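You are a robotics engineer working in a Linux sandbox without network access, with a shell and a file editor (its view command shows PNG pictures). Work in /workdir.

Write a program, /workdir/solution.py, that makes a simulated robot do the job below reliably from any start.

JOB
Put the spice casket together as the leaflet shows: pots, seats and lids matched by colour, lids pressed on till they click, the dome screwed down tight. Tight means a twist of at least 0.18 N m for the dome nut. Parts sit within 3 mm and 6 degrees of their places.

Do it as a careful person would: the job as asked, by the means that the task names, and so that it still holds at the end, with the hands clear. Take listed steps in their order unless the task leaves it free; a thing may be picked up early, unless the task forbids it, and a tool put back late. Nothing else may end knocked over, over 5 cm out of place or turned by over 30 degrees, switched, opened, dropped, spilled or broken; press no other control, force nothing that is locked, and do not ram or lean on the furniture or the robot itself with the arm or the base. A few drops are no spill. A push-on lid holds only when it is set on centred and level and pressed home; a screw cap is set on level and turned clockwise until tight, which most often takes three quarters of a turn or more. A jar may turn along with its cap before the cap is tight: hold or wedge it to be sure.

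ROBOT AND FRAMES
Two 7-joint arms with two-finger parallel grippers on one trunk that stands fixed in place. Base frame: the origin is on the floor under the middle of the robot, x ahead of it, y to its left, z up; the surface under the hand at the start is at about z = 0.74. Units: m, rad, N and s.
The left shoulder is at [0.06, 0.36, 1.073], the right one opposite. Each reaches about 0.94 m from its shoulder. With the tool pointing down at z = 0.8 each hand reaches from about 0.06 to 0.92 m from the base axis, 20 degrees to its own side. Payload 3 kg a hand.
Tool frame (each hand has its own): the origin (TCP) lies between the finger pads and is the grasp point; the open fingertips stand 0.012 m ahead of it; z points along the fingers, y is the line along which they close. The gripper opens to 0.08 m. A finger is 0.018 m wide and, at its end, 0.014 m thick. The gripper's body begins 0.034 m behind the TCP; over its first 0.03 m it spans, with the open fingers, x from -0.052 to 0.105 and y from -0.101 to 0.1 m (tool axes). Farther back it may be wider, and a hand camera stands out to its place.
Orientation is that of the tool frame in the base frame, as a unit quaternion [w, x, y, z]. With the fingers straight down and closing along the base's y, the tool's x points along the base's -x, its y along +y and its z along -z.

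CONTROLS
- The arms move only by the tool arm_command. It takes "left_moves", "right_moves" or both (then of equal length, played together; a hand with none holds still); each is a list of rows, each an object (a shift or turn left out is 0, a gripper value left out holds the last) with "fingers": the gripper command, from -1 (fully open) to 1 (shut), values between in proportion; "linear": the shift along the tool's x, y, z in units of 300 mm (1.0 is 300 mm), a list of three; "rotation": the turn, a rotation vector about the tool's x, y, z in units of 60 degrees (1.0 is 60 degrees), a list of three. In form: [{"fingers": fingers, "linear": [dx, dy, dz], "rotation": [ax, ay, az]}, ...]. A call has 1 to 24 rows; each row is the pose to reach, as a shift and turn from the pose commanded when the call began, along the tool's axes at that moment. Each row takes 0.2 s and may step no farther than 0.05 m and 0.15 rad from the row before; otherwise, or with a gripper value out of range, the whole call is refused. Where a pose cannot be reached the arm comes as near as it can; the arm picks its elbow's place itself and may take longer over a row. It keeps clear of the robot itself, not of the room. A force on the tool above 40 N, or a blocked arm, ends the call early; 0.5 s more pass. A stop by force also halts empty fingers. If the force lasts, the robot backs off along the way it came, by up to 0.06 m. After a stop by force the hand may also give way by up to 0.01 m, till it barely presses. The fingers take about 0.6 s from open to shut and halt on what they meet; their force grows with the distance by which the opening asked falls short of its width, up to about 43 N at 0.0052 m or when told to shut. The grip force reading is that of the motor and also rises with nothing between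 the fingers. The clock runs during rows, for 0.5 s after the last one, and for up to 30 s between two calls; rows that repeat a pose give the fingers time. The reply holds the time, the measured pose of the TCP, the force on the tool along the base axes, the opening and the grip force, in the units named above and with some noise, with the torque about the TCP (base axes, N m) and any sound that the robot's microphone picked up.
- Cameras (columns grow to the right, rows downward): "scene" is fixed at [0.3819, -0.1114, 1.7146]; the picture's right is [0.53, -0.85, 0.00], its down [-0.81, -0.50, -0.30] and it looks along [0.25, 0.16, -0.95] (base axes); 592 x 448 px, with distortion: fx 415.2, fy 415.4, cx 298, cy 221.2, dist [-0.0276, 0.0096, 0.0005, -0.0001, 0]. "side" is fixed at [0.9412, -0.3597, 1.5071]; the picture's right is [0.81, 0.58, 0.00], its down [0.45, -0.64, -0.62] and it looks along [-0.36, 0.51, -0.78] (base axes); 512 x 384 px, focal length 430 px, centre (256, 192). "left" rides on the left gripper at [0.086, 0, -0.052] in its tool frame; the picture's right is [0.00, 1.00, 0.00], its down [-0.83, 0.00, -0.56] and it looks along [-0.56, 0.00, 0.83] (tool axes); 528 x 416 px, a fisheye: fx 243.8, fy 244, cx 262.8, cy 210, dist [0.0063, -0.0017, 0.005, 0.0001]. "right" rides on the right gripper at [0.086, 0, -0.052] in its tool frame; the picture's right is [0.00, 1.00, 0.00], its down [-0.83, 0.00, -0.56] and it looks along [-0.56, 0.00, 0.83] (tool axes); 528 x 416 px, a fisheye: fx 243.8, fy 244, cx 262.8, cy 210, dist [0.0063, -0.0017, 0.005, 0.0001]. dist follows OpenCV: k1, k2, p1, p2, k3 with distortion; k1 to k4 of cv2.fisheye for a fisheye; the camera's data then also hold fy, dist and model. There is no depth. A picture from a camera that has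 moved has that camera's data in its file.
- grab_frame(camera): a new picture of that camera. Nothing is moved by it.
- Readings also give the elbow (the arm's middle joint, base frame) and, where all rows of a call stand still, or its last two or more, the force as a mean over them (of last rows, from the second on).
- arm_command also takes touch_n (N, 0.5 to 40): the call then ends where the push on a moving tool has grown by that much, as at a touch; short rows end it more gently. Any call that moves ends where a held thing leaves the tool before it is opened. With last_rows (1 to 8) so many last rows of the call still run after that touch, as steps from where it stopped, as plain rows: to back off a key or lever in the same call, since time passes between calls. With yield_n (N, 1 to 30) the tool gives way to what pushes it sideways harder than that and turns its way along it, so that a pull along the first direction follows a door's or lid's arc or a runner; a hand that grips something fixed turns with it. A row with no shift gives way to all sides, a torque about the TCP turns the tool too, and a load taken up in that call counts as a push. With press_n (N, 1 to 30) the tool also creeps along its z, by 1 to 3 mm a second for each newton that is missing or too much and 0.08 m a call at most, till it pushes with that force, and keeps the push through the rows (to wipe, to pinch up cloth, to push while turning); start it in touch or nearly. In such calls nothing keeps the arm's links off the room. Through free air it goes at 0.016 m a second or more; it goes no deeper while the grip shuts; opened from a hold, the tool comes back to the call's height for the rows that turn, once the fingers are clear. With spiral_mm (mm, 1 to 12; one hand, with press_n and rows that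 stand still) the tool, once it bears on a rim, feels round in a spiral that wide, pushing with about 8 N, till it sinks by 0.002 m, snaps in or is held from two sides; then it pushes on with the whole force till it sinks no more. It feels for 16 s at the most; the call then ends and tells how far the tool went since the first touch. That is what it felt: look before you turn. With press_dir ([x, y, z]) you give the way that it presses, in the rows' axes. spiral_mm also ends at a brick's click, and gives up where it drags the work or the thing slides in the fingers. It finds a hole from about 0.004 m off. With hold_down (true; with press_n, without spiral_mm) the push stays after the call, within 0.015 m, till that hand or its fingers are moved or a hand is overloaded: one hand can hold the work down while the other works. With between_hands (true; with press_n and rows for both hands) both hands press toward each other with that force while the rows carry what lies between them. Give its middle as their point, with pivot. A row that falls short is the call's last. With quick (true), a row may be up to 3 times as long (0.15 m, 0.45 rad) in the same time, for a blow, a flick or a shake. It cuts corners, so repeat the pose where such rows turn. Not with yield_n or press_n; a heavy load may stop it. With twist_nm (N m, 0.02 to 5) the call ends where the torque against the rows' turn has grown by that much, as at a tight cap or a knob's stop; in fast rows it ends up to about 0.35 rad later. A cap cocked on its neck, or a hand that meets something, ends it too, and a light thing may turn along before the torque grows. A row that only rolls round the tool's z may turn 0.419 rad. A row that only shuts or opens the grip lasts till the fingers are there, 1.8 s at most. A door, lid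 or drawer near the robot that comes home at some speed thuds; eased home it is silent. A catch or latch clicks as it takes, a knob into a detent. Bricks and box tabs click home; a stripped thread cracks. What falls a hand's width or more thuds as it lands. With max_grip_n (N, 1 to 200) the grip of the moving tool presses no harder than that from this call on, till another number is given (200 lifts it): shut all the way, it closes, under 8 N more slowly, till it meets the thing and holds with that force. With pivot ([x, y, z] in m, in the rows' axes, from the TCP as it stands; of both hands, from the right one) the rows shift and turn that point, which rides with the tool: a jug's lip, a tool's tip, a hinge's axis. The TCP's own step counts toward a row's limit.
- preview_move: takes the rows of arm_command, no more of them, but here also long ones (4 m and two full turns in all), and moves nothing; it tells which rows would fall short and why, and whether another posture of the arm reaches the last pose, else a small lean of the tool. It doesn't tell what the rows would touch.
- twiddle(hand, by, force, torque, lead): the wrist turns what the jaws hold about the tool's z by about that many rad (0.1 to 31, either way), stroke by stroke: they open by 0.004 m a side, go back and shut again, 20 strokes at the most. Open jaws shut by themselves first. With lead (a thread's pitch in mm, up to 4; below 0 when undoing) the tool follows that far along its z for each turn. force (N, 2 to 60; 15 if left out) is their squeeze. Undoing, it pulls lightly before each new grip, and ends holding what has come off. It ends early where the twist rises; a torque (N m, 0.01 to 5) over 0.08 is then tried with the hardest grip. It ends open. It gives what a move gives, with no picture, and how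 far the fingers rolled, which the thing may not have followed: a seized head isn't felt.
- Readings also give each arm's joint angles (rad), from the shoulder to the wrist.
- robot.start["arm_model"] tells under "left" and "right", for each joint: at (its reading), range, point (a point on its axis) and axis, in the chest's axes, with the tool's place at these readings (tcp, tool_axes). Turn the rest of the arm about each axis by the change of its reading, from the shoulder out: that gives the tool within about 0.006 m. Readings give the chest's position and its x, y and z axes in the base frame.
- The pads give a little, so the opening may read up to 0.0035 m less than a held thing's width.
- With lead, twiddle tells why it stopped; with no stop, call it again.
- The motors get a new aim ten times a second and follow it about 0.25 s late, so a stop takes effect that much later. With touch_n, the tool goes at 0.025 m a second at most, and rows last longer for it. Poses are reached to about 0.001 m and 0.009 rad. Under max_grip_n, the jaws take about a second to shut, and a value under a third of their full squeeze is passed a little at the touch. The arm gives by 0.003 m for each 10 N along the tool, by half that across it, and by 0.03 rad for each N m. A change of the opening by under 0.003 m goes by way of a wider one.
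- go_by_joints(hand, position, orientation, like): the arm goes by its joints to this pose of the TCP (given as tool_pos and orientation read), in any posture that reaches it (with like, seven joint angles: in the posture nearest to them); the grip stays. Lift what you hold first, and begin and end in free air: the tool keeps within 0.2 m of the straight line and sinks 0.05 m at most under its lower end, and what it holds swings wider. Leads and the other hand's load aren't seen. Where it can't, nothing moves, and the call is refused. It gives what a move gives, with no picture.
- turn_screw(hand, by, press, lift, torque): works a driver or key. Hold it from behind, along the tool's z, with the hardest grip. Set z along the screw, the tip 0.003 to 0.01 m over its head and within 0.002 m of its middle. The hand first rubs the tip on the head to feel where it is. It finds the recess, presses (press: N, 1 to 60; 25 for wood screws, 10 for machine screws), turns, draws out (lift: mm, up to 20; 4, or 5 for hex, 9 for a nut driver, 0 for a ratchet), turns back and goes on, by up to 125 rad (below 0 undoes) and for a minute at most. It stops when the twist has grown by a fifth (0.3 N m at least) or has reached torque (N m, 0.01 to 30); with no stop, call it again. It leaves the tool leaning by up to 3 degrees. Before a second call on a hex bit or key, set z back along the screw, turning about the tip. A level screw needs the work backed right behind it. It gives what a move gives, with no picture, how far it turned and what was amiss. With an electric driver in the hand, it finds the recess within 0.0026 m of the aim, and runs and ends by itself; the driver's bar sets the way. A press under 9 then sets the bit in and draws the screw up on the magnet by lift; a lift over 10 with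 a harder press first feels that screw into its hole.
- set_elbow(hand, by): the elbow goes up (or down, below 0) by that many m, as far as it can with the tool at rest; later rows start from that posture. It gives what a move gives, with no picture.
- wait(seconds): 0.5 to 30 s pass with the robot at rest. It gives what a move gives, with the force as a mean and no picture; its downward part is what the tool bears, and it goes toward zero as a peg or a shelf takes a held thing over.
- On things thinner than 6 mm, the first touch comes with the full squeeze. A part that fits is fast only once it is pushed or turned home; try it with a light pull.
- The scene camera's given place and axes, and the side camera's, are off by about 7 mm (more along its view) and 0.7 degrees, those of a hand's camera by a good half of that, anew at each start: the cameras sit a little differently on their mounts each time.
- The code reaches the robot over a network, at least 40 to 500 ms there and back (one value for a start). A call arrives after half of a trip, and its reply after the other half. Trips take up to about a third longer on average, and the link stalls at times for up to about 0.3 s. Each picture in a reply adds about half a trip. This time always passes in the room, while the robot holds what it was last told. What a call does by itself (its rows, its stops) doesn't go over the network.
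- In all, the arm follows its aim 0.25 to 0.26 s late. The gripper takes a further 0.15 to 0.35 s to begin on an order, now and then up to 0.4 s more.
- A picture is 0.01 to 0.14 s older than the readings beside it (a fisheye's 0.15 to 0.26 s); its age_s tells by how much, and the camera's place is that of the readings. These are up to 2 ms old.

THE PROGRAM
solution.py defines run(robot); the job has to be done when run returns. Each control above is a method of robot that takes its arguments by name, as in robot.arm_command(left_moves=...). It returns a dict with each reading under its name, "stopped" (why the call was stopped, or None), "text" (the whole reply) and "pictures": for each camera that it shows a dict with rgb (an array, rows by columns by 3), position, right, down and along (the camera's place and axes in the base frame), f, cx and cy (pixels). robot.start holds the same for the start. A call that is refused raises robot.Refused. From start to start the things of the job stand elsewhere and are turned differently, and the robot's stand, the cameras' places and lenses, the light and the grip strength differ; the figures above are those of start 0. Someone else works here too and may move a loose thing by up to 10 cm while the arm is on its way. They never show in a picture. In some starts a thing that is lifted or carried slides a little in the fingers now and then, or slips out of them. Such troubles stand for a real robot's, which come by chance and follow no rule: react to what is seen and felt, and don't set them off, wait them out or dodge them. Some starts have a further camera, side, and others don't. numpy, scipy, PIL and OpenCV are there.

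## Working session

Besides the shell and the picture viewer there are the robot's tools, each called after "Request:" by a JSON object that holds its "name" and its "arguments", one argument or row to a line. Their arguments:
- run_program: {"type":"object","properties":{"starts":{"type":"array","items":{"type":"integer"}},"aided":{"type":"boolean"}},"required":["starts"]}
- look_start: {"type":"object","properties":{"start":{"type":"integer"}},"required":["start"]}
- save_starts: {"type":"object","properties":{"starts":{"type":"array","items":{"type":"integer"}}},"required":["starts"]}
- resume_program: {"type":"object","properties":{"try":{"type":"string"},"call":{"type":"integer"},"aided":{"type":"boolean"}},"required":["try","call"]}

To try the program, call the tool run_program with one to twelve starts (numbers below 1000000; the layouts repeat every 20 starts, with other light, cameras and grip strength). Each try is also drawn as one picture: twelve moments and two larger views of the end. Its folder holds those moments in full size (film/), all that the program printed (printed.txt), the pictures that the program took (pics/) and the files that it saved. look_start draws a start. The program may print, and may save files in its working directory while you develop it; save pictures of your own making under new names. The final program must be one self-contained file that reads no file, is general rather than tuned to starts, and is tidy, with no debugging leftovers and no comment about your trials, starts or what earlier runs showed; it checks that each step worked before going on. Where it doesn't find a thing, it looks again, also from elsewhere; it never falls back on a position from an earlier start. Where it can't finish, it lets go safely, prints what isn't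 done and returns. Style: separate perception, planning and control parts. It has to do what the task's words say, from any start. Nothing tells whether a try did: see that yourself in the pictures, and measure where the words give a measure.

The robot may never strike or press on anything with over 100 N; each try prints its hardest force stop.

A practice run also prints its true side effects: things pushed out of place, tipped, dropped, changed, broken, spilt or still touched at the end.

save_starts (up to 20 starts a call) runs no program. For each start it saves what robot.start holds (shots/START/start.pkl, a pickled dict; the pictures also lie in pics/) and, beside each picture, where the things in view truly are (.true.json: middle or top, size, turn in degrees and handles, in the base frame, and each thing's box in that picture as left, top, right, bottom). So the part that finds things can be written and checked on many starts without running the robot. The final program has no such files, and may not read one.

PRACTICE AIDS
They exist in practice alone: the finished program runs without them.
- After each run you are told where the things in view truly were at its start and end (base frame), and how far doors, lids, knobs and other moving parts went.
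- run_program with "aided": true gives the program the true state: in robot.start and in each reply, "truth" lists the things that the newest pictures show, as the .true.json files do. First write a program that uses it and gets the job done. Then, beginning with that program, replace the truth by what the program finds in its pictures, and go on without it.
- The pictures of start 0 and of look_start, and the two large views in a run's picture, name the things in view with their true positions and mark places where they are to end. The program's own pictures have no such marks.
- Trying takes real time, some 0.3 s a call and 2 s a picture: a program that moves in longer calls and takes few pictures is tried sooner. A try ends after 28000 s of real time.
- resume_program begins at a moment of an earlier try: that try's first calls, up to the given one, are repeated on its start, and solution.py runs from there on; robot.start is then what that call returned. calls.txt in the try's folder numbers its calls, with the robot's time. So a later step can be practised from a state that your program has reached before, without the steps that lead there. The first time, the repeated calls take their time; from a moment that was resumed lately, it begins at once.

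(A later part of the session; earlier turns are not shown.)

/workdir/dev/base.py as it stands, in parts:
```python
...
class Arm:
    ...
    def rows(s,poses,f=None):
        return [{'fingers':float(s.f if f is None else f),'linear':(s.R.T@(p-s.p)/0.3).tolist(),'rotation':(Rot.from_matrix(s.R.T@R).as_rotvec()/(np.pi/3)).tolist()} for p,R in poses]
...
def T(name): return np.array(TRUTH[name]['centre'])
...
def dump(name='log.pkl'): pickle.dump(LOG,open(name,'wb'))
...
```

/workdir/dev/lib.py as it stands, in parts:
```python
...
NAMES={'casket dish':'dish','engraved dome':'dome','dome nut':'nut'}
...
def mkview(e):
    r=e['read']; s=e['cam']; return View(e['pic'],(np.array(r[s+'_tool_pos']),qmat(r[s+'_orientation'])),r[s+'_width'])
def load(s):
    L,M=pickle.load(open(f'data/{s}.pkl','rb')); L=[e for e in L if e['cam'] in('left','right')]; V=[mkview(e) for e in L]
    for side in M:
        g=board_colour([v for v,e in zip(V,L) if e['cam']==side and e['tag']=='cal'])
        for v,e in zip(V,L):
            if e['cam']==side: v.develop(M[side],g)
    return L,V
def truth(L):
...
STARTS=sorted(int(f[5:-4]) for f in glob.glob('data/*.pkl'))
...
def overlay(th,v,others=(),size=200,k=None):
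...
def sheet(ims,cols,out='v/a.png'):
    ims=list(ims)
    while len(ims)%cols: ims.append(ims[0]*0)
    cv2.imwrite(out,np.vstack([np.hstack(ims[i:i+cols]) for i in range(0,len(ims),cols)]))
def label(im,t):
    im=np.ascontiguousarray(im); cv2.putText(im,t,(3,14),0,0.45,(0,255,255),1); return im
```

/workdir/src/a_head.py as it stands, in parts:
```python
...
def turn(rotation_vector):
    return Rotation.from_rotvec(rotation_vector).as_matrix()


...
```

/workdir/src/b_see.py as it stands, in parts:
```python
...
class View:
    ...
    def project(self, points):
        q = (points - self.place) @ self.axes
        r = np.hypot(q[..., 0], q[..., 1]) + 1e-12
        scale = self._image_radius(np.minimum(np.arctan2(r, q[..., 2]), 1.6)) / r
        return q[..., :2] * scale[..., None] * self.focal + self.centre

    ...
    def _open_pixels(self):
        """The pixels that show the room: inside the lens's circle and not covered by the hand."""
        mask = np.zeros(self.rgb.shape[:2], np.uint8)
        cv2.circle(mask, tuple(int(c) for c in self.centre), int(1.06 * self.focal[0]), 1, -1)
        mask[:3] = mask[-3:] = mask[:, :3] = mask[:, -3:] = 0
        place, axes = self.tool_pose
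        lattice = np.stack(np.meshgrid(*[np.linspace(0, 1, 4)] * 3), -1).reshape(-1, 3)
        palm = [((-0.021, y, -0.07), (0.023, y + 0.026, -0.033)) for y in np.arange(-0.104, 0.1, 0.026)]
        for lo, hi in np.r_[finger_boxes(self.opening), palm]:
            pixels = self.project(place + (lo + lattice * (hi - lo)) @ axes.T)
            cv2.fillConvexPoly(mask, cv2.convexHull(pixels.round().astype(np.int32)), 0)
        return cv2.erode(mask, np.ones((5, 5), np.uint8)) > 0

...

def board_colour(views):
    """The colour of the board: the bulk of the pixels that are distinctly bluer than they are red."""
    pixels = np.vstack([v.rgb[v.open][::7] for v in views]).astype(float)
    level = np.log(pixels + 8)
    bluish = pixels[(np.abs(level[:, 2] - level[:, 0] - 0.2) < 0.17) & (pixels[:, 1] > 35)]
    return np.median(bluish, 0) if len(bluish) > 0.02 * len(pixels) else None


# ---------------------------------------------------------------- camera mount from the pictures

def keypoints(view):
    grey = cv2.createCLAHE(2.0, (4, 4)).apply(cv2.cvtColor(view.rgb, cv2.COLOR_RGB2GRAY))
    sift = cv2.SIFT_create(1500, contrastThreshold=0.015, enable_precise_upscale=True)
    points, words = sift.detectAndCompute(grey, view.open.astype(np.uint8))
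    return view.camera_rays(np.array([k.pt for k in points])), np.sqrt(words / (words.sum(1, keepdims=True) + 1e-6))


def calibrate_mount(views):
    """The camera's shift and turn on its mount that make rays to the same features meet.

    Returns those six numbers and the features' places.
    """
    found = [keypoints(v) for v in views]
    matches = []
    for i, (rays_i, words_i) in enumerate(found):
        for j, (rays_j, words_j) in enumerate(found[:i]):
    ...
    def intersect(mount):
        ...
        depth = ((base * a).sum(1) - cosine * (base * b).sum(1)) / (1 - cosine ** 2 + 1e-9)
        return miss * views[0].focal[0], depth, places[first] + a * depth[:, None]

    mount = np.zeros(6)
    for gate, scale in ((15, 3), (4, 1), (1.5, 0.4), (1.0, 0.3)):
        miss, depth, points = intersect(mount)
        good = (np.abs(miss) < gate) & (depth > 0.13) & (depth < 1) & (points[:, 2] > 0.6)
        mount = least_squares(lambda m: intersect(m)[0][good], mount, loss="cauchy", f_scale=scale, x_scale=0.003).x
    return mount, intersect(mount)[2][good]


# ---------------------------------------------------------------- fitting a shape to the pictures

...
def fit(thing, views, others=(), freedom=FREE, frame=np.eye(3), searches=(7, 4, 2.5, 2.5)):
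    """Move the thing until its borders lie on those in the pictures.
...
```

View /workdir/v/a.png

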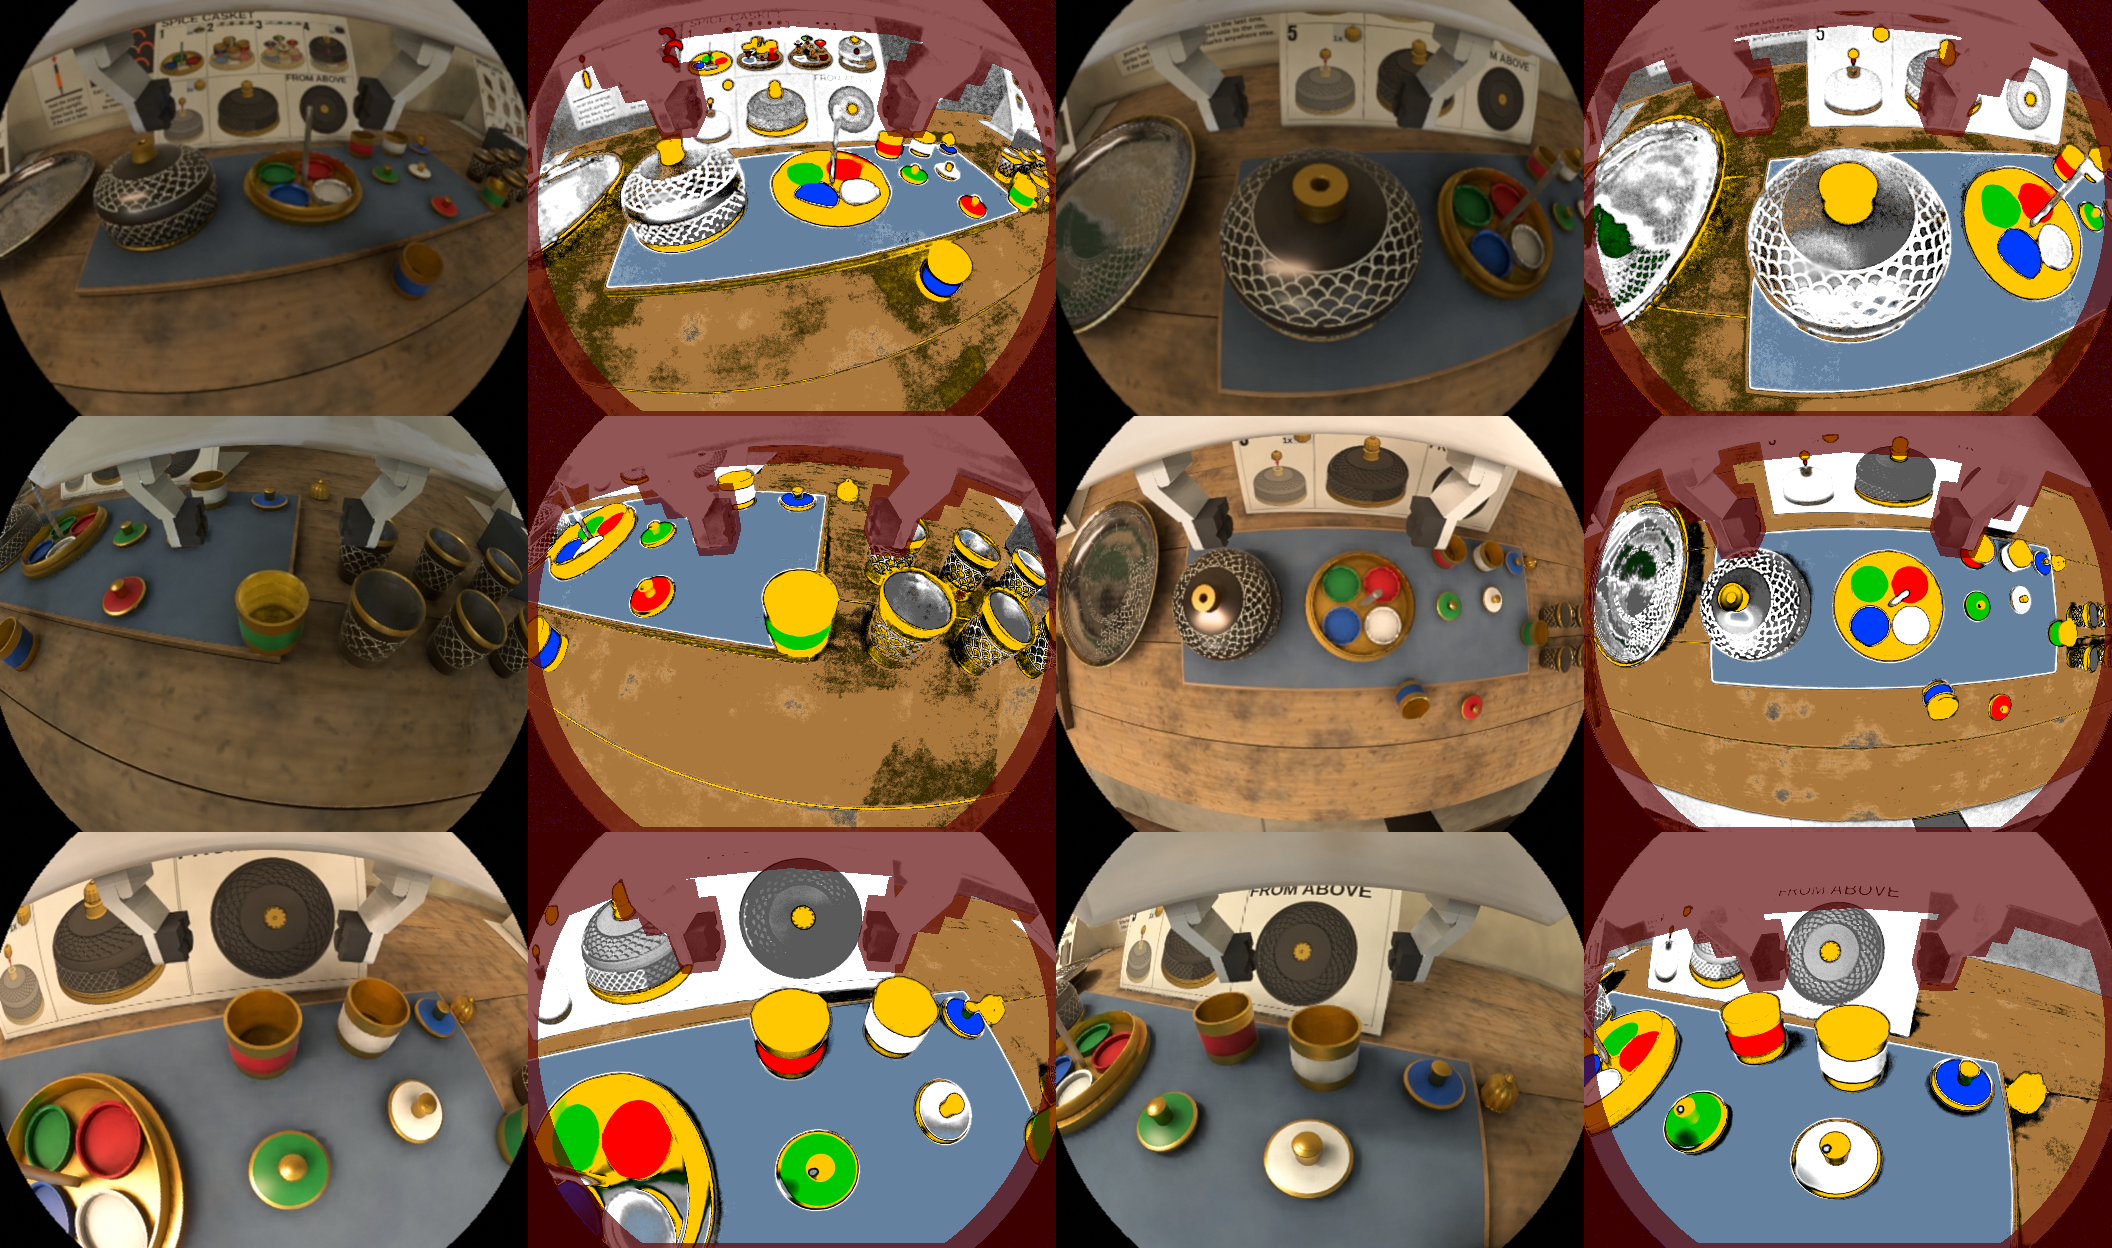

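```bash
cd /workdir; python - <<'E'
s=open('src/b_see.py').read()
a=s.index('def board_colour'); b=s.index('# ---------------------------------------------------------------- camera mount')
s=s[:a]+'''def board_colour(views):
    """The board's colour in this camera: of the two commonest tints, wood and board, the bluer one."""
    pixels = np.vstack([v.rgb[v.open][::5] for v in views]).astype(float)
    level = np.log(pixels + 8)
    tint = level[:, [0, 2]] - level[:, [1]]
    edges = np.arange(-1, 1.001, 0.01)
    counts = ndimage.gaussian_filter(np.histogram2d(*tint.T, bins=(edges, edges))[0], 2.5)
    with_wood = counts * np.roll(counts, (-33, 43), (0, 1))
    peak = edges[list(np.unravel_index(with_wood.argmax(), counts.shape))]
    return np.median(pixels[np.linalg.norm(tint - peak, axis=1) < 0.06], 0)


'''+s[b:]
s=s.replace("1.06 * self.focal[0]","1.1 * self.focal[0]")
open('src/b_see.py','w').write(s)
E
cat > dev/p2.py <<'E'
from lib import *
R={}; 
for s in STARTS:
    L,V=load(s); T=truth(L); C=[v for v,e in zip(V,L) if e['tag']=='cal']; F={}; t0=time.time()
    for n,t in T.items():
        W=sorted(C,key=lambda v:np.linalg.norm(v.place-t.middle))[:10]
        F[n]=f=fit(t,W,T.values(),searches=(7,7,4,2.5,2.5))
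        R.setdefault(t.kind,[]).append(np.r_[(f.middle-t.true_mid)*1000,np.degrees(f.tilt)-t.true_tilt,f.support,t.true_tilt,s])
    pickle.dump({n:(f.foot,f.axes) for n,f in F.items()},open(f'data/fit{s}.pk','wb'))
    print(s,time.time()-t0,end='; ')
for k,r in R.items():
    r=np.array(r); u=r[:,5]<2; print('\n',k,'mean',r[u,:5].mean(0),'sd',r[u,:5].std(0),'max',abs(r[u,:4]).max(0),'minsup',r[u,4].min()); print(r[~u])
E
python dev/p2.py
```

```text
21 3.144838333129883; 22 2.949601888656616; 24 3.174034357070923; 25 3.566973924636841; 26 2.6879303455352783; 27 3.329782009124756; 28 3.0974175930023193; 30 3.4418652057647705; 31 3.746265411376953; 32 2.6133852005004883; 36 2.5819263458251953; 37 2.6812856197357178; 38 2.5071256160736084; 39 3.572329521179199; 
 dish mean [-0.07 -0.12  0.73  0.29  0.85] sd [0.34 0.4  0.17 0.12 0.02] max [0.85 0.83 0.97 0.49] minsup 0.8029141104294478
[[-0.5   0.41  0.94  0.56  0.85  6.   31.  ]
 [ 0.02 -1.03  0.03  0.41  0.81  6.   32.  ]]

 pot mean [0.17 0.16 0.88 1.02 0.79] sd [0.54 0.43 0.47 0.58 0.05] max [1.11 1.13 1.72 2.66] minsup 0.6503597122302158
[[-1.13  0.13  1.25 -1.59  0.71 27.   21.  ]
 [-0.24  0.39  0.87  2.29  0.69 18.   24.  ]
 [-0.2   0.28  1.03 -0.59  0.66 32.   25.  ]
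 [-0.57 -0.28  1.15 -1.21  0.85 32.   26.  ]
 [-0.59 -0.11  0.65  1.02  0.73 18.   26.  ]
 [-0.54 -0.51  0.46 -1.03  0.41 26.   27.  ]
 [-0.44 -0.6   1.25 -0.92  0.78 26.   32.  ]
 [ 0.01  0.13  0.06  0.85  0.6  23.   37.  ]
 [-0.62  1.26  1.   -0.25  0.81 18.   38.  ]]

 dome mean [-0.1   0.31  1.03  0.24  0.7 ] sd [0.31 0.52 0.49 0.11 0.03] max [0.58 1.17 2.36 0.43] minsup 0.6376673040152964
[]

 lid mean [0.23 0.07 1.85 2.2  0.75] sd [0.46 0.39 0.54 1.28 0.1 ] max [1.02 1.08 2.88 5.35] minsup 0.5642023346303502
[[ 0.98 -0.2   0.4   1.15  0.76 24.   30.  ]
 [ 1.23 -1.24  0.66  1.92  0.75 34.   31.  ]
 [-0.39  1.19 -1.    3.44  0.74 32.   38.  ]
 [ 1.05 -1.36  0.27  1.13  0.73 32.   39.  ]]

 nut mean [0.19 0.4  0.34 7.45 0.86] sd [0.81 0.62 0.61 3.04 0.05] max [ 1.88  1.4   1.17 11.99] minsup 0.7605633802816901
[]
```

```bash
cd /workdir; cat > dev/p3.py <<'E'
from lib import *
for s in STARTS:
    L,M=pickle.load(open(f'data/{s}.pkl','rb')); out=[]
    for side in ('left','right'):
        V=[mkview(e) for e in L if e['cam']==side and e['tag']=='cal']; m,X=calibrate_mount(V)
        w=(abs(X[:,2]-0.74)<0.005)&(X[:,0]<0.6)
        out+=[(m-M[side])*1000,w.sum(),'%.2f'%((np.median(X[w,2])-0.74)*1000)]; M[side]=m
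    print(s,*out); pickle.dump((L,M),open(f'data/{s}.pkl','wb'))
E
python dev/p3.py; cat > dev/p4.py <<'E'
from lib import *
ims=[]
for s in (27,36,31):
    L,V=load(s); T=truth(L)
    for n in ('red pot','white pot','green lid','white lid','nut','dome','dish'):
        v=[v for v,e in zip(V,L) if e['tag'].startswith('hover') and NAMES[e['tag'][6:]]==n][0]
        f=fit(T[n],[v],T.values(),STANDING if T[n].true_tilt<2 else FREE)
        ims.append(label(overlay(f,v,T.values(),290),f'{s} {n} {np.round((f.foot-T[n].foot)*1000,1)} {f.support:.2f}'))
sheet(ims,7)
E
python dev/p4.py
```

```text
21 [-0.02 -0.03 -0.01 -0.04  0.06  0.06] 1190 -0.23 [ 0.05 -0.06  0.16 -0.11 -0.16  0.3 ] 1720 0.84
22 [-0.02  0.    0.02 -0.01  0.03 -0.15] 1409 0.17 [-0.    0.03 -0.1   0.04 -0.01 -0.2 ] 1616 1.01
24 [ 0.03  0.    0.01 -0.03 -0.08 -0.09] 1244 0.11 [ 0.01  0.01  0.    0.03 -0.04  0.07] 2231 1.03
25 [-0.03 -0.04  0.1  -0.07  0.05  0.12] 1199 -0.47 [ 0.01  0.   -0.03  0.03 -0.01 -0.05] 1372 0.60
26 [ 0.01 -0.1   0.11 -0.22 -0.01 -0.12] 1174 -0.32 [ 0.   -0.12  0.2  -0.26 -0.01 -0.17] 1403 0.82
27 [ 0.    0.02 -0.01  0.04  0.02 -0.22] 1139 0.50 [ 0.01 -0.01  0.01 -0.   -0.03  0.08] 2247 1.14
28 [-0.03  0.04 -0.1   0.15  0.07 -0.19] 908 -0.04 [-0.01  0.03 -0.06  0.05  0.01 -0.34] 1596 1.13
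30 [ 0.03 -0.04  0.07 -0.07 -0.09  0.21] 1047 -0.52 [ 0.02 -0.01  0.1  -0.03 -0.05 -0.06] 1586 0.15
31 [-0.05  0.02 -0.03  0.08  0.1  -0.17] 834 -0.40 [ 0.01  0.    0.02  0.01 -0.03 -0.04] 2024 0.50
32 [ 0.   -0.03  0.03 -0.03 -0.03  0.15] 1695 -0.99 [-0.   -0.09  0.05 -0.25  0.01 -0.13] 1603 0.62
36 [ 0.04 -0.05  0.05 -0.12 -0.11 -0.12] 742 -0.00 [ 0.02 -0.03  0.11 -0.09 -0.06 -0.15] 1976 0.92
37 [ 0.02 -0.   -0.03 -0.01 -0.05 -0.01] 1409 -0.64 [ 0.02 -0.   -0.01 -0.02 -0.02 -0.18] 1452 0.29
38 [-0.02 -0.06  0.08 -0.16  0.03 -0.17] 1218 0.00 [ 0.   -0.01 -0.01 -0.05 -0.02  0.07] 1701 1.25
39 [ 0.03 -0.02  0.06 -0.05 -0.1   0.1 ] 1405 -0.29 [-0.02  0.01  0.06  0.02  0.05 -0.11] 2256 0.76
```

View /workdir/v/a.png

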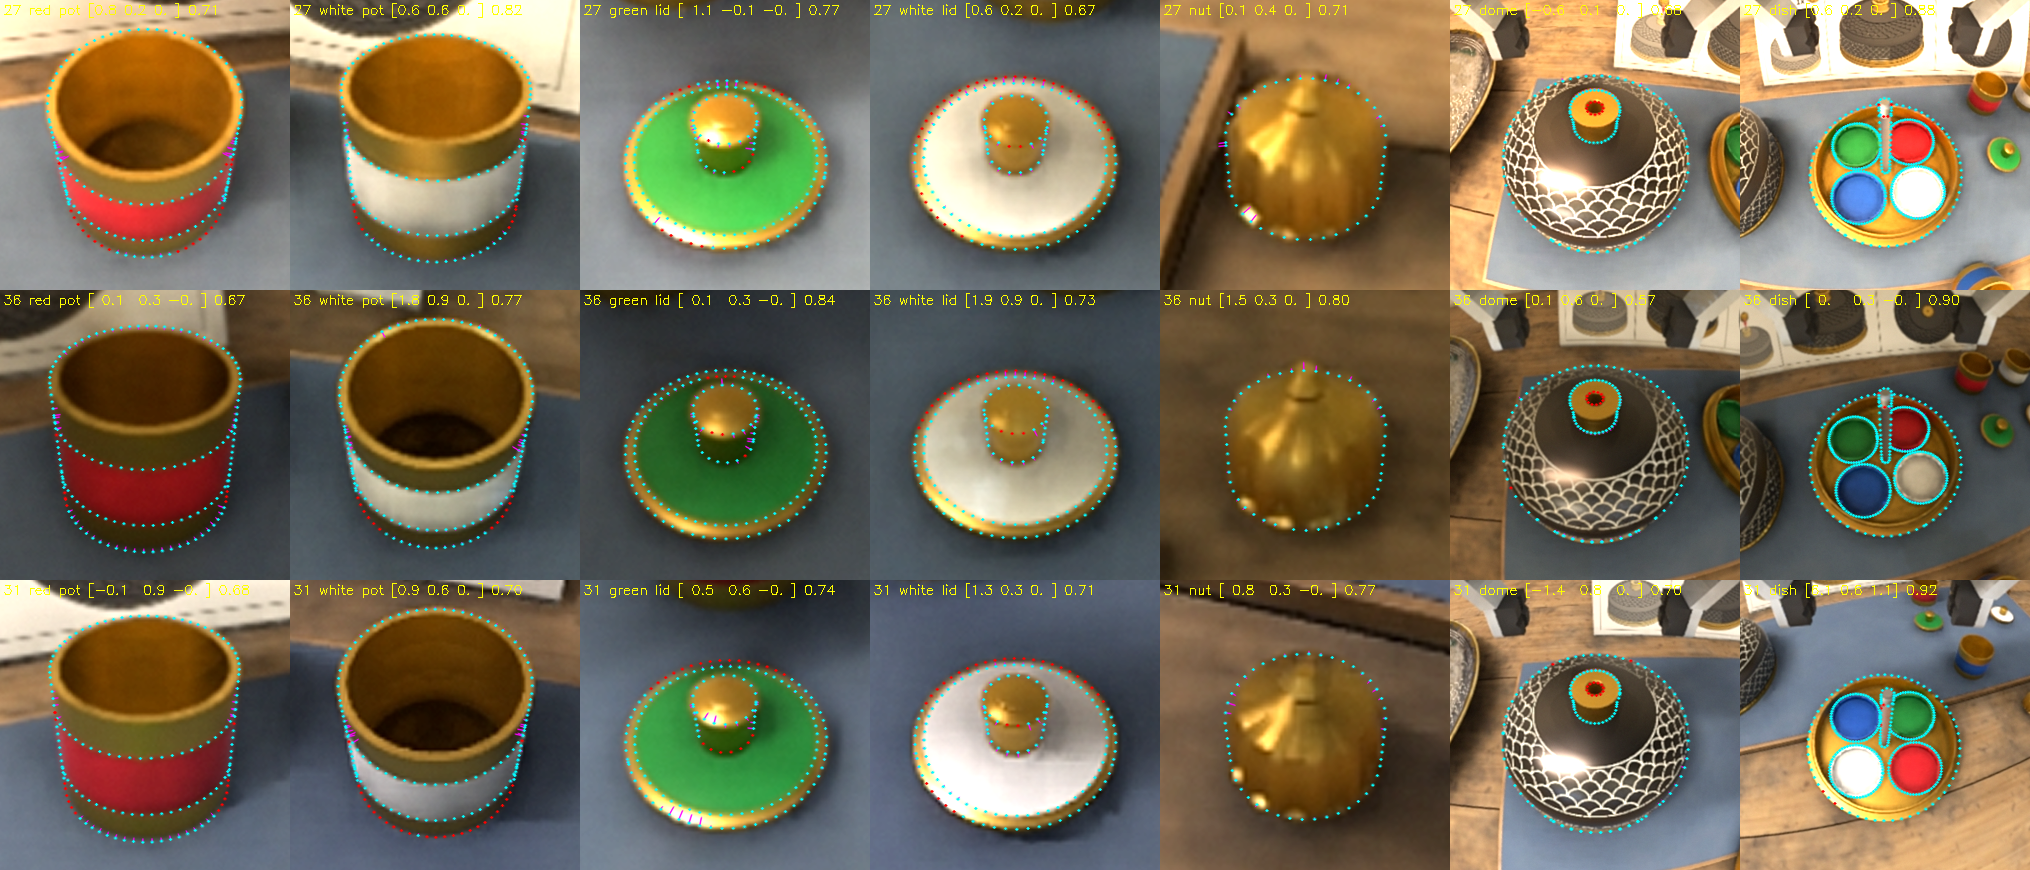

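```bash
cd /workdir; cat > dev/p3.py <<'E'
from lib import *
src=open('src/b_see.py').read(); a=src.index('def calibrate_mount'); b=src.index('# ---------------------------------------------------------------- fitting')
exec(src[a:b].replace("return mount, intersect(mount)[2][good]","return mount, intersect(mount)[2][good],first[good],second[good],intersect(mount)[0][good]"))
A={'left':[],'right':[]}
for s in STARTS[:8]:
    L,M=pickle.load(open(f'data/{s}.pkl','rb')); out=[]
    for side in ('left','right'):
        V=[mkview(e) for e in L if e['cam']==side and e['tag']=='cal']; m,X,i,j,e=calibrate_mount(V)
        A[side].append(np.c_[X,i,j,e,0*e+s])
pickle.dump(A,open('v/A.pkl','wb'))
for side in A:
    D=np.vstack(A[side]); D=D[(abs(D[:,2]-0.74)<0.005)&(D[:,0]<0.6)]; z=(D[:,2]-0.74)*1000
    print(side)
    for i in range(8): print(*['%5.1f/%5.2f(%4d)'%(np.median(z[w]),np.median(D[w,5]),w.sum()) if (w:=(D[:,3]==i)&(D[:,4]==j)).sum()>20 else ' '*17 for j in range(i)])
    for x in np.arange(0.3,0.6,0.06): print(*['%5.1f'%np.median(z[w]) if (w:=(abs(D[:,0]-x-.03)<.03)&(abs(D[:,1]-y)<.05)).sum()>20 else '     ' for y in np.arange(0.5,-0.5,-0.1)])
E
python dev/p3.py
```

```text
left

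  0.6/-0.01(1113)
 -0.1/-0.04( 488)  -0.2/ 0.00( 702)
 -0.2/-0.10( 265)  -0.2/-0.10( 256)  -0.1/-0.13( 267)
 -0.6/-0.06( 140)  -0.4/-0.06( 107)  -0.3/ 0.06( 118)  -0.2/ 0.11(  82)
 -0.5/ 0.04( 298)  -0.2/-0.01( 226)  -0.2/ 0.13(  32)   0.0/-0.03(  71)   0.0/ 0.02(  83)
  0.1/ 0.03(1033)   0.1/-0.01(1138)  -0.1/ 0.04( 414)   0.1/-0.08( 216)  -0.1/-0.13( 126)  -0.5/ 0.00( 433)
 -0.2/-0.06( 379)  -0.1/-0.05( 343)  -0.1/-0.02( 255)  -0.1/-0.01( 250)  -0.3/ 0.05( 128)   0.0/ 0.14(  85)   0.5/-0.09( 262)
 -0.1  -0.3  -0.2   0.0   0.2                              
  0.1  -0.3  -0.2  -0.3  -0.1   0.1   0.1                  
  0.3  -0.2  -0.3  -0.1  -0.1   0.0                        
  0.2  -0.0  -0.1  -0.0  -0.1  -0.1                        
 -0.2   0.1  -0.0  -0.2  -0.1                              
right

  0.9/-0.00(1358)
  0.9/-0.04( 528)   0.9/-0.03( 826)
  1.0/-0.08( 334)   1.0/-0.08( 314)   0.8/-0.11( 263)
  1.0/ 0.00( 445)   1.0/ 0.01( 320)   0.9/-0.02( 282)   0.7/-0.06( 196)
  0.9/ 0.03( 619)   0.8/ 0.02( 364)   0.8/ 0.06( 100)   0.8/-0.01(  60)   0.8/-0.06( 316)
  0.7/-0.00(1270)   0.8/ 0.01(1346)   0.8/-0.02( 481)   0.9/-0.03( 199)   0.8/-0.03( 349)   0.9/-0.03( 618)
  1.7/ 0.01( 739)   1.4/-0.04( 592)   1.2/-0.01( 345)   0.8/ 0.05( 499)   0.5/ 0.01( 374)   0.5/ 0.03( 222)   1.1/-0.03( 412)
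                          1.1   1.4   0.9   1.0   0.8   0.8
              0.5   0.5   1.1   0.9   0.9   0.7   0.9   0.8
        1.4   0.8   0.8   1.2   0.9   0.9   0.7   0.7   0.8
        1.3   0.9   1.3   1.0   1.0   0.8   0.9   0.7   0.4
        1.1   1.7   1.4   1.1   1.1   0.9   1.3   0.6      
```

```bash
cd /workdir; cat > dev/p5.py <<'E'
from lib import *
for s in STARTS:
    L,V=load(s); T=truth(L); F=pickle.load(open(f'data/fit{s}.pk','rb')); T={n:t.at(*F[n]) for n,t in T.items()}; out=[]
    for names in (['dish'],['green lid','red pot','white lid','white pot']):
      for side in ('left','right'):
        C=[v for v,e in zip(V,L) if e['tag']=='cal' and e['cam']==side]
        out.append(np.mean([(fit(T[n],C,T.values(),searches=(3,2.5)).middle-T[n].true_mid)*1000 for n in names],0))
    print(s,*out[:2],out[1]-out[0],'|',*out[2:],out[3]-out[2])
E
python dev/p5.py
```

```text
21 [ 0.08 -0.84  0.59] [2.13 1.57 1.01] [2.04 2.41 0.42] | [-0.6  -1.12  0.94] [ 0.36 -0.59  1.03] [0.97 0.53 0.09]
22 [-0.88  0.37  0.56] [-0.06  1.33  2.02] [0.82 0.96 1.46] | [-0.29 -0.27 -0.17] [0.68 0.68 1.2 ] [0.97 0.96 1.36]
24 [-0.6   0.27  0.39] [0.72 0.73 0.97] [1.31 0.46 0.58] | [-0.35 -0.43 -0.21] [0.11 0.61 1.27] [0.46 1.03 1.49]
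25 [0.01 0.08 0.61] [1.53 1.84 1.2 ] [1.52 1.76 0.59] | [ 0.02 -0.56  0.32] [0.71 0.03 0.93] [0.69 0.59 0.61]
26 [-0.05 -0.15  0.41] [1.9  1.3  0.97] [1.95 1.45 0.56] | [-0.37 -0.66  0.58] [0.59 0.11 1.15] [0.95 0.77 0.57]
27 [ 0.3  -0.19  0.4 ] [-0.15  1.7   1.93] [-0.45  1.89  1.52] | [ 0.33 -0.23  0.2 ] [-0.48  0.35  1.61] [-0.8   0.59  1.41]
28 [-0.55 -0.81  0.64] [0.82 1.74 1.61] [1.37 2.55 0.97] | [-0.38 -1.17  0.51] [0.23 0.15 1.77] [0.61 1.32 1.26]
30 [ 0.23 -0.12  0.51] [0.7  0.5  0.26] [ 0.47  0.63 -0.26] | [0.57 0.75 0.53] [0.69 0.04 0.99] [ 0.12 -0.71  0.46]
31 [-0.61  0.22  0.78] [-0.14  1.35  1.14] [0.47 1.14 0.35] | [-0.28  0.4   0.55] [0.68 0.08 1.02] [ 0.96 -0.32  0.47]
32 [ 0.03 -1.08 -0.09] [-0.61  1.36  0.96] [-0.64  2.45  1.05] | [ 0.48 -0.89  0.75] [0.31 0.54 1.09] [-0.17  1.43  0.34]
36 [-0.22  0.09  0.4 ] [1.22 1.7  1.15] [1.44 1.6  0.76] | [-0.52  0.58  0.67] [0.73 0.51 1.56] [ 1.25 -0.07  0.89]
37 [-0.2   0.04  0.79] [1.61 0.29 0.98] [1.81 0.25 0.19] | [-0.2  -0.42  0.21] [ 0.56 -0.24  0.81] [0.76 0.18 0.59]
38 [ 0.04 -0.83  0.56] [-0.14  1.5   0.84] [-0.18  2.33  0.28] | [ 0.31 -2.17  0.14] [-0.81  0.44  1.55] [-1.12  2.61  1.41]
39 [-0.    0.41  0.35] [1.02 1.62 1.33] [1.02 1.22 0.98] | [ 0.11 -0.03  0.23] [0.79 0.29 1.39] [0.68 0.32 1.16]
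```

```bash
cd /workdir; cat > dev/p6.py <<'E'
from lib import *
for s in STARTS[:9]:
    L,V=load(s); C=[(v,e['cam']) for v,e in zip(V,L) if e['tag']=='cal']; K=[keypoints(v) for v,_ in C]; rows=[]
    for i in range(8):
        for j in range(8,16):
            S=K[i][1]@K[j][1].T; b=S.argmax(1); d=np.sqrt(np.maximum(2-2*np.partition(S,-2,axis=1)[:,-2:],0)); ok=(d[:,1]<0.82*d[:,0])&(S.argmax(0)[b]==np.arange(len(b)))
            rows.append(np.c_[K[i][0][ok]@C[i][0].axes.T,K[j][0][b[ok]]@C[j][0].axes.T,np.tile(np.r_[C[i][0].place,C[j][0].place],(ok.sum(),1))])
    D=np.vstack(rows); c=np.array([0.6,0,0.75])
    def miss(m):
        R=turn(m[3:]) if len(m)>3 else np.eye(3); a=D[:,:3]; b=D[:,3:6]@R.T; t=(D[:,9:]-c)@R.T+c+m[:3]-D[:,6:9]
        return (np.cross(a,b)*t).sum(1)/np.sqrt((np.cross(a,t)**2+np.cross(b,t)**2).sum(1))*244
    out=[]
    for n in (3,6):
        m=np.zeros(n)
        for g in (4,1.5,1):
            ok=abs(miss(m))<g; r=least_squares(lambda m:miss(m)[ok],m,loss='cauchy',f_scale=g/3,x_scale=.003); m=r.x
        out+=[m*1000,np.sqrt(np.diag(np.linalg.inv(r.jac.T@r.jac)))*miss(m)[ok].std()*1000]
    print(s,ok.sum(),*out,'%.2f'%miss(m)[ok].std())
E
python dev/p6.py
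```

```text
21 900 [-1.04 -0.62 -0.19] [0.06 0.11 0.08] [-0.8  -0.67 -0.03  1.59  1.96 -0.24] [0.04 0.1  0.08 0.4  0.22 0.29] 0.36
22 860 [-0.44 -1.16 -1.65] [0.07 0.12 0.07] [-0.87 -0.84 -1.99  1.44 -0.21 -1.97] [0.2  0.22 0.17 0.86 0.65 0.61] 0.67
24 848 [-1.37 -0.38  0.37] [0.07 0.13 0.08] [-1.4  -0.31  0.33  1.03  0.65 -1.12] [0.09 0.12 0.08 0.47 0.43 0.35] 0.36
25 1225 [-1.   -0.47  0.08] [0.04 0.07 0.05] [-0.95 -0.48  0.06  0.24 -0.17  0.68] [0.05 0.06 0.06 0.34 0.23 0.23] 0.32
26 1049 [-1.71 -0.26  0.34] [0.07 0.11 0.07] [-1.86 -0.27  0.17  0.2  -1.29  1.38] [0.06 0.1  0.05 0.52 0.23 0.33] 0.37
27 871 [ 1.14 -0.59 -1.45] [0.06 0.08 0.07] [ 0.91 -0.29 -1.42  0.34  0.62 -1.75] [0.06 0.09 0.12 0.43 0.29 0.26] 0.32
28 1301 [-0.69 -1.29 -0.79] [0.05 0.07 0.05] [-0.73 -1.16 -0.66 -0.46  0.39 -0.76] [0.06 0.07 0.1  0.41 0.37 0.27] 0.32
30 817 [ 0.11  0.67 -0.61] [0.07 0.09 0.06] [ 0.13  0.6  -0.71  0.47 -0.33  0.68] [0.08 0.1  0.1  0.51 0.35 0.33] 0.32
31 757 [-0.5  -0.18 -0.8 ] [0.07 0.12 0.07] [-0.6  -0.32 -0.95  0.22 -0.8   0.8 ] [0.07 0.12 0.05 0.49 0.17 0.35] 0.33
```

```bash
cd /workdir; cat > dev/p7.py <<'E'
from lib import *
Rc=np.column_stack([[0,1,0],np.cross(CAMERA_ALONG,[0,1,0]),CAMERA_ALONG])
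ys=np.arange(0.030,0.066,0.0001); zs=np.arange(-0.02,0.02,0.0001); I={}
for s in STARTS:
    L,V=load(s)
    for side in ('left','right'):
        C=[v for v,e in zip(V,L) if e['tag']=='cal' and e['cam']==side]; out=[]
        for sg in (1,-1):
            acc=0
            for v in C:
                P=np.stack(np.broadcast_arrays(0.009,sg*(ys[None]),zs[:,None]),-1); X=v.given_place+((P-CAMERA_PLACE)@Rc)@v.given_axes.T
                uv=v.project(X).astype(np.float32); g=np.log(cv2.remap(v.rgb,uv[...,0],uv[...,1],cv2.INTER_CUBIC).astype(np.float32).mean(-1)+5); g=cv2.GaussianBlur(g,(0,0),3)
                acc=acc+np.minimum(np.hypot(cv2.Sobel(g,-1,1,0),cv2.Sobel(g,-1,0,1)),0.5)
            out.append(acc/8)
        I[s,side]=out
        if s==21: print(V[0].opening,[v.opening for v in C])
ref=[I[25,'left'][k] for k in (0,1)]
for (s,side),out in I.items():
    r=[]
    for k in (0,1):
        m=cv2.matchTemplate(out[k],ref[k][40:-40,40:-40],cv2.TM_CCOEFF_NORMED); _,q,_,p=cv2.minMaxLoc(m); r.append((np.array(p)-40)/10)
    print(s,side,'dy %.2f spread %.2f dz %.2f roll %.2f'%((r[0][0]-r[1][0])/2,(r[0][0]+r[1][0])/2,(r[0][1]+r[1][1])/2,(r[0][1]-r[1][1])/2))
sheet([np.clip(I[k][j]*600,0,255).astype(np.uint8) for k in list(I)[:5] for j in (0,1)],5)
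E
python dev/p7.py
```

```text
0.08 [0.08, 0.08, 0.08, 0.08, 0.08, 0.08, 0.08, 0.08]
0.08 [0.0798, 0.0798, 0.0798, 0.0798, 0.0798, 0.0798, 0.0798, 0.0798]
21 left dy 0.15 spread -0.05 dz -0.15 roll -0.15
21 right dy 0.40 spread -0.20 dz 0.00 roll -0.10
22 left dy 0.00 spread 0.10 dz -0.70 roll -0.30
22 right dy 0.10 spread 0.20 dz -0.70 roll -0.20
24 left dy 0.20 spread -0.20 dz -0.65 roll -0.25
24 right dy 0.50 spread -0.90 dz 1.10 roll -0.10
25 left dy 0.00 spread 0.00 dz 0.00 roll 0.00
25 right dy 0.15 spread -0.55 dz 1.05 roll -0.15
26 left dy 0.10 spread 0.50 dz -0.70 roll -0.20
26 right dy 0.35 spread -0.35 dz 0.05 roll -0.35
27 left dy 0.00 spread -0.30 dz -0.30 roll -0.10
27 right dy 0.10 spread 0.00 dz -0.60 roll -0.10
28 left dy 0.20 spread 0.10 dz -0.40 roll 0.10
28 right dy -0.05 spread -0.05 dz 0.15 roll -0.15
30 left dy -0.05 spread -0.45 dz 0.05 roll -0.15
30 right dy -0.05 spread -0.65 dz 0.60 roll -0.10
31 left dy 0.20 spread -0.10 dz 0.10 roll -0.10
31 right dy 0.20 spread -0.20 dz -0.10 roll -0.10
32 left dy -0.05 spread 0.05 dz 0.50 roll 0.00
32 right dy 0.20 spread 0.10 dz -0.15 roll -0.25
36 left dy -0.05 spread -0.65 dz 0.55 roll -0.15
36 right dy 0.10 spread -0.30 dz 0.40 roll -0.20
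37 left dy 0.30 spread -0.10 dz -0.25 roll -0.15
37 right dy 0.45 spread -0.65 dz 0.60 roll -0.20
38 left dy 0.20 spread 0.80 dz -0.90 roll -0.30
38 right dy 0.20 spread -0.50 dz 0.15 roll -0.05
39 left dy 0.10 spread 0.00 dz -0.70 roll -0.10
39 right dy 0.30 spread 0.20 dz -0.25 roll -0.25
```

```bash
cd /workdir; cat > dev/p8.py <<'E'
from lib import *
Rc=np.column_stack([[0,1,0],np.cross(CAMERA_ALONG,[0,1,0]),CAMERA_ALONG])
out={}
for s in STARTS:
    L,V=load(s); K=[keypoints(v) for v in V]; rows=[]
    for i in range(len(V)):
        for j in range(i):
            S=K[i][1]@K[j][1].T; b=S.argmax(1); d=np.sqrt(np.maximum(2-2*np.partition(S,-2,axis=1)[:,-2:],0)); ok=(d[:,1]<0.82*d[:,0])&(S.argmax(0)[b]==np.arange(len(b)))
            rows.append(np.c_[K[i][0][ok],K[j][0][b[ok]],np.tile([i,j],(ok.sum(),1))])
    out[s]=(np.vstack(rows),np.array([v.given_place for v in V]),np.array([v.given_axes for v in V]),np.array([e['cam']=='right' for e in L]).astype(int),np.array([e['tag']=='cal' for e in L]),pickle.load(open(f'data/{s}.pkl','rb'))[1])
pickle.dump(out,open('v/matches.pkl','wb'))
E
python dev/p8.py; python dev/p7.py | tail -28 | awk '{print $1,$2,$4,$6,$8}' > v/fing.txt
cat > dev/p9.py <<'E'
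from lib import *
A=pickle.load(open('v/matches.pkl','rb')); FG={(int(l.split()[0]),l.split()[1]):np.array(l.split()[2:],float) for l in open('v/fing.txt')}
Rc=np.column_stack([[0,1,0],np.cross(CAMERA_ALONG,[0,1,0]),CAMERA_ALONG])
def fing(m0,m):
    r=[]
    for sg in (1,-1):
        P=(np.array([0.009,sg*0.046,0.005])-CAMERA_PLACE)@Rc; d=turn(m0[3:]).T@(P-m0[:3]); o=CAMERA_PLACE+Rc@m[:3]; d=Rc@turn(m[3:])@d; X=o+d*(0.009-o[0])/d[0]; r.append((X[1]-sg*0.046,X[2]-0.005))
    return np.array([(r[0][0]+r[1][0])/2,(r[0][0]-r[1][0])/2,(r[0][1]+r[1][1])/2])*1000
def solve(s,mode,sp,sr):
    D,P,R,h,cal,M=A[s]; i,j=D[:,6].astype(int),D[:,7].astype(int); w=np.ones(len(D),bool)
    if 'all' not in mode: w&=cal[i]&cal[j]
    if 'joint' not in mode: w&=h[i]==h[j]
    D,i,j=D[w],i[w],j[w]; n=len(P); x=np.r_[M['left'],M['right'],np.zeros(6*n)]
    for gate,sc in ((3,1),(1.5,.4),(1,.3),(1,.3),(1,.3)):
        m=x[:12].reshape(2,6)[h]+x[12:].reshape(n,6); Q=R@turn(m[:,3:]); p=P+np.einsum('nij,nj->ni',R,m[:,:3])
        a=np.einsum('nij,nj->ni',Q[i],D[:,:3]); b=np.einsum('nij,nj->ni',Q[j],D[:,3:6]); t=p[j]-p[i]
        k=244/np.sqrt((np.cross(a,t)**2+np.cross(b,t)**2).sum(1)); e=(np.cross(a,b)*t).sum(1)*k
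        c=(a*b).sum(1); dep=((t*a).sum(1)-c*(t*b).sum(1))/(1-c*c+1e-9); X=p[i]+a*dep[:,None]; ok=(abs(e)<gate)&(dep>0.08)&(dep<1)&(X[:,2]>0.6)
        Ji=np.c_[np.einsum('nji,nj->ni',R[i],-np.cross(a,b)),np.einsum('nji,nj->ni',Q[i],np.cross(a,np.cross(b,t)))]*k[:,None]
        Jj=np.c_[np.einsum('nji,nj->ni',R[j],np.cross(a,b)),np.einsum('nji,nj->ni',Q[j],np.cross(b,np.cross(t,a)))]*k[:,None]
        J=np.zeros((len(D),n,6)); J[np.arange(len(D)),i]=Ji; J[np.arange(len(D)),j]=Jj
        J=np.c_[J[:,h==0].sum(1),J[:,h==1].sum(1),J.reshape(len(D),-1)]; W=ok/(1+(e/sc)**2)/0.4**2
        pr=np.r_[np.full(12,1e4),np.tile([sp**-2]*3+[sr**-2]*3,n)]
        x=x-np.linalg.solve((J.T*W)@J+np.diag(pr),(J.T*W)@e+pr*x)
    tb=ok&(abs(X[:,2]-.74)<.004)&(X[:,0]<.6)
    return x,[np.median(X[tb&(h[i]==q)&(h[j]==q),2])*1000-740 for q in (0,1)],M
for mode in ('sep','joint','all','all joint'):
  for sp,sr in ((1e-7,1e-7),(1e-4,2e-4),(3e-4,1e-3)):
    r=[];tz=[];N=[]
    for s in STARTS:
        x,z,M=solve(s,mode,sp,sr); tz.append(z); N.append(x[12:].reshape(-1,6))
        for q,side in enumerate(('left','right')): r.append(FG[s,side]+fing(M[side],x[6*q:6*q+6]))
    print(mode,sp,'finger mean',np.mean(r,0),'sd',np.std(r,0),'table',np.mean(tz,0),np.std(tz,0),'noise',np.vstack(N).std(0)*1000)
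E
python dev/p9.py
```

```text
sep 1e-07 finger mean [ 0.15 -0.22 -0.02] sd [0.16 0.36 0.53] table [-0.18  0.8 ] [0.36 0.31] noise [0. 0. 0. 0. 0. 0.]
sep 0.0001 finger mean [ 0.22 -0.36  0.13] sd [0.14 0.32 0.48] table [-0.12  0.85] [0.23 0.32] noise [0.05 0.04 0.05 0.07 0.06 0.08]
sep 0.0003 finger mean [ 0.35 -0.96  0.72] sd [0.15 0.33 0.49] table [0.2  1.11] [0.24 0.27] noise [0.08 0.07 0.15 0.33 0.23 0.46]
joint 1e-07 finger mean [ 0.16 -0.3   0.09] sd [0.16 0.23 0.56] table [0.02 0.66] [0.36 0.31] noise [0. 0. 0. 0. 0. 0.]
joint 0.0001 finger mean [ 0.21 -0.34  0.13] sd [0.13 0.18 0.58] table [0.18 0.55] [0.28 0.3 ] noise [0.06 0.06 0.06 0.1  0.1  0.09]
joint 0.0003 finger mean [ 0.34 -0.41  0.03] sd [0.15 0.16 0.55] table [0.48 0.77] [0.28 0.22] noise [0.12 0.1  0.13 0.42 0.35 0.38]
all 1e-07 finger mean [ 0.06 -0.29  0.25] sd [0.13 0.14 0.33] table [-0.15  0.73] [0.27 0.28] noise [0. 0. 0. 0. 0. 0.]
all 0.0001 finger mean [ 0.14 -0.3   0.19] sd [0.11 0.12 0.29] table [-0.11  0.81] [0.2 0.3] noise [0.07 0.07 0.07 0.09 0.09 0.09]
all 0.0003 finger mean [ 0.26 -0.31 -0.  ] sd [0.11 0.1  0.28] table [0.17 1.07] [0.22 0.26] noise [0.12 0.11 0.14 0.41 0.35 0.48]
all joint 1e-07 finger mean [ 0.1  -0.3   0.09] sd [0.15 0.2  0.73] table [0.36 0.48] [0.33 0.3 ] noise [0. 0. 0. 0. 0. 0.]
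all joint 0.0001 finger mean [ 0.16 -0.3   0.17] sd [0.13 0.15 0.69] table [0.35 0.41] [0.29 0.27] noise [0.08 0.1  0.09 0.14 0.13 0.11]
all joint 0.0003 finger mean [ 0.29 -0.32 -0.07] sd [0.15 0.13 0.62] table [0.59 0.74] [0.29 0.19] noise [0.16 0.15 0.17 0.51 0.42 0.45]
```

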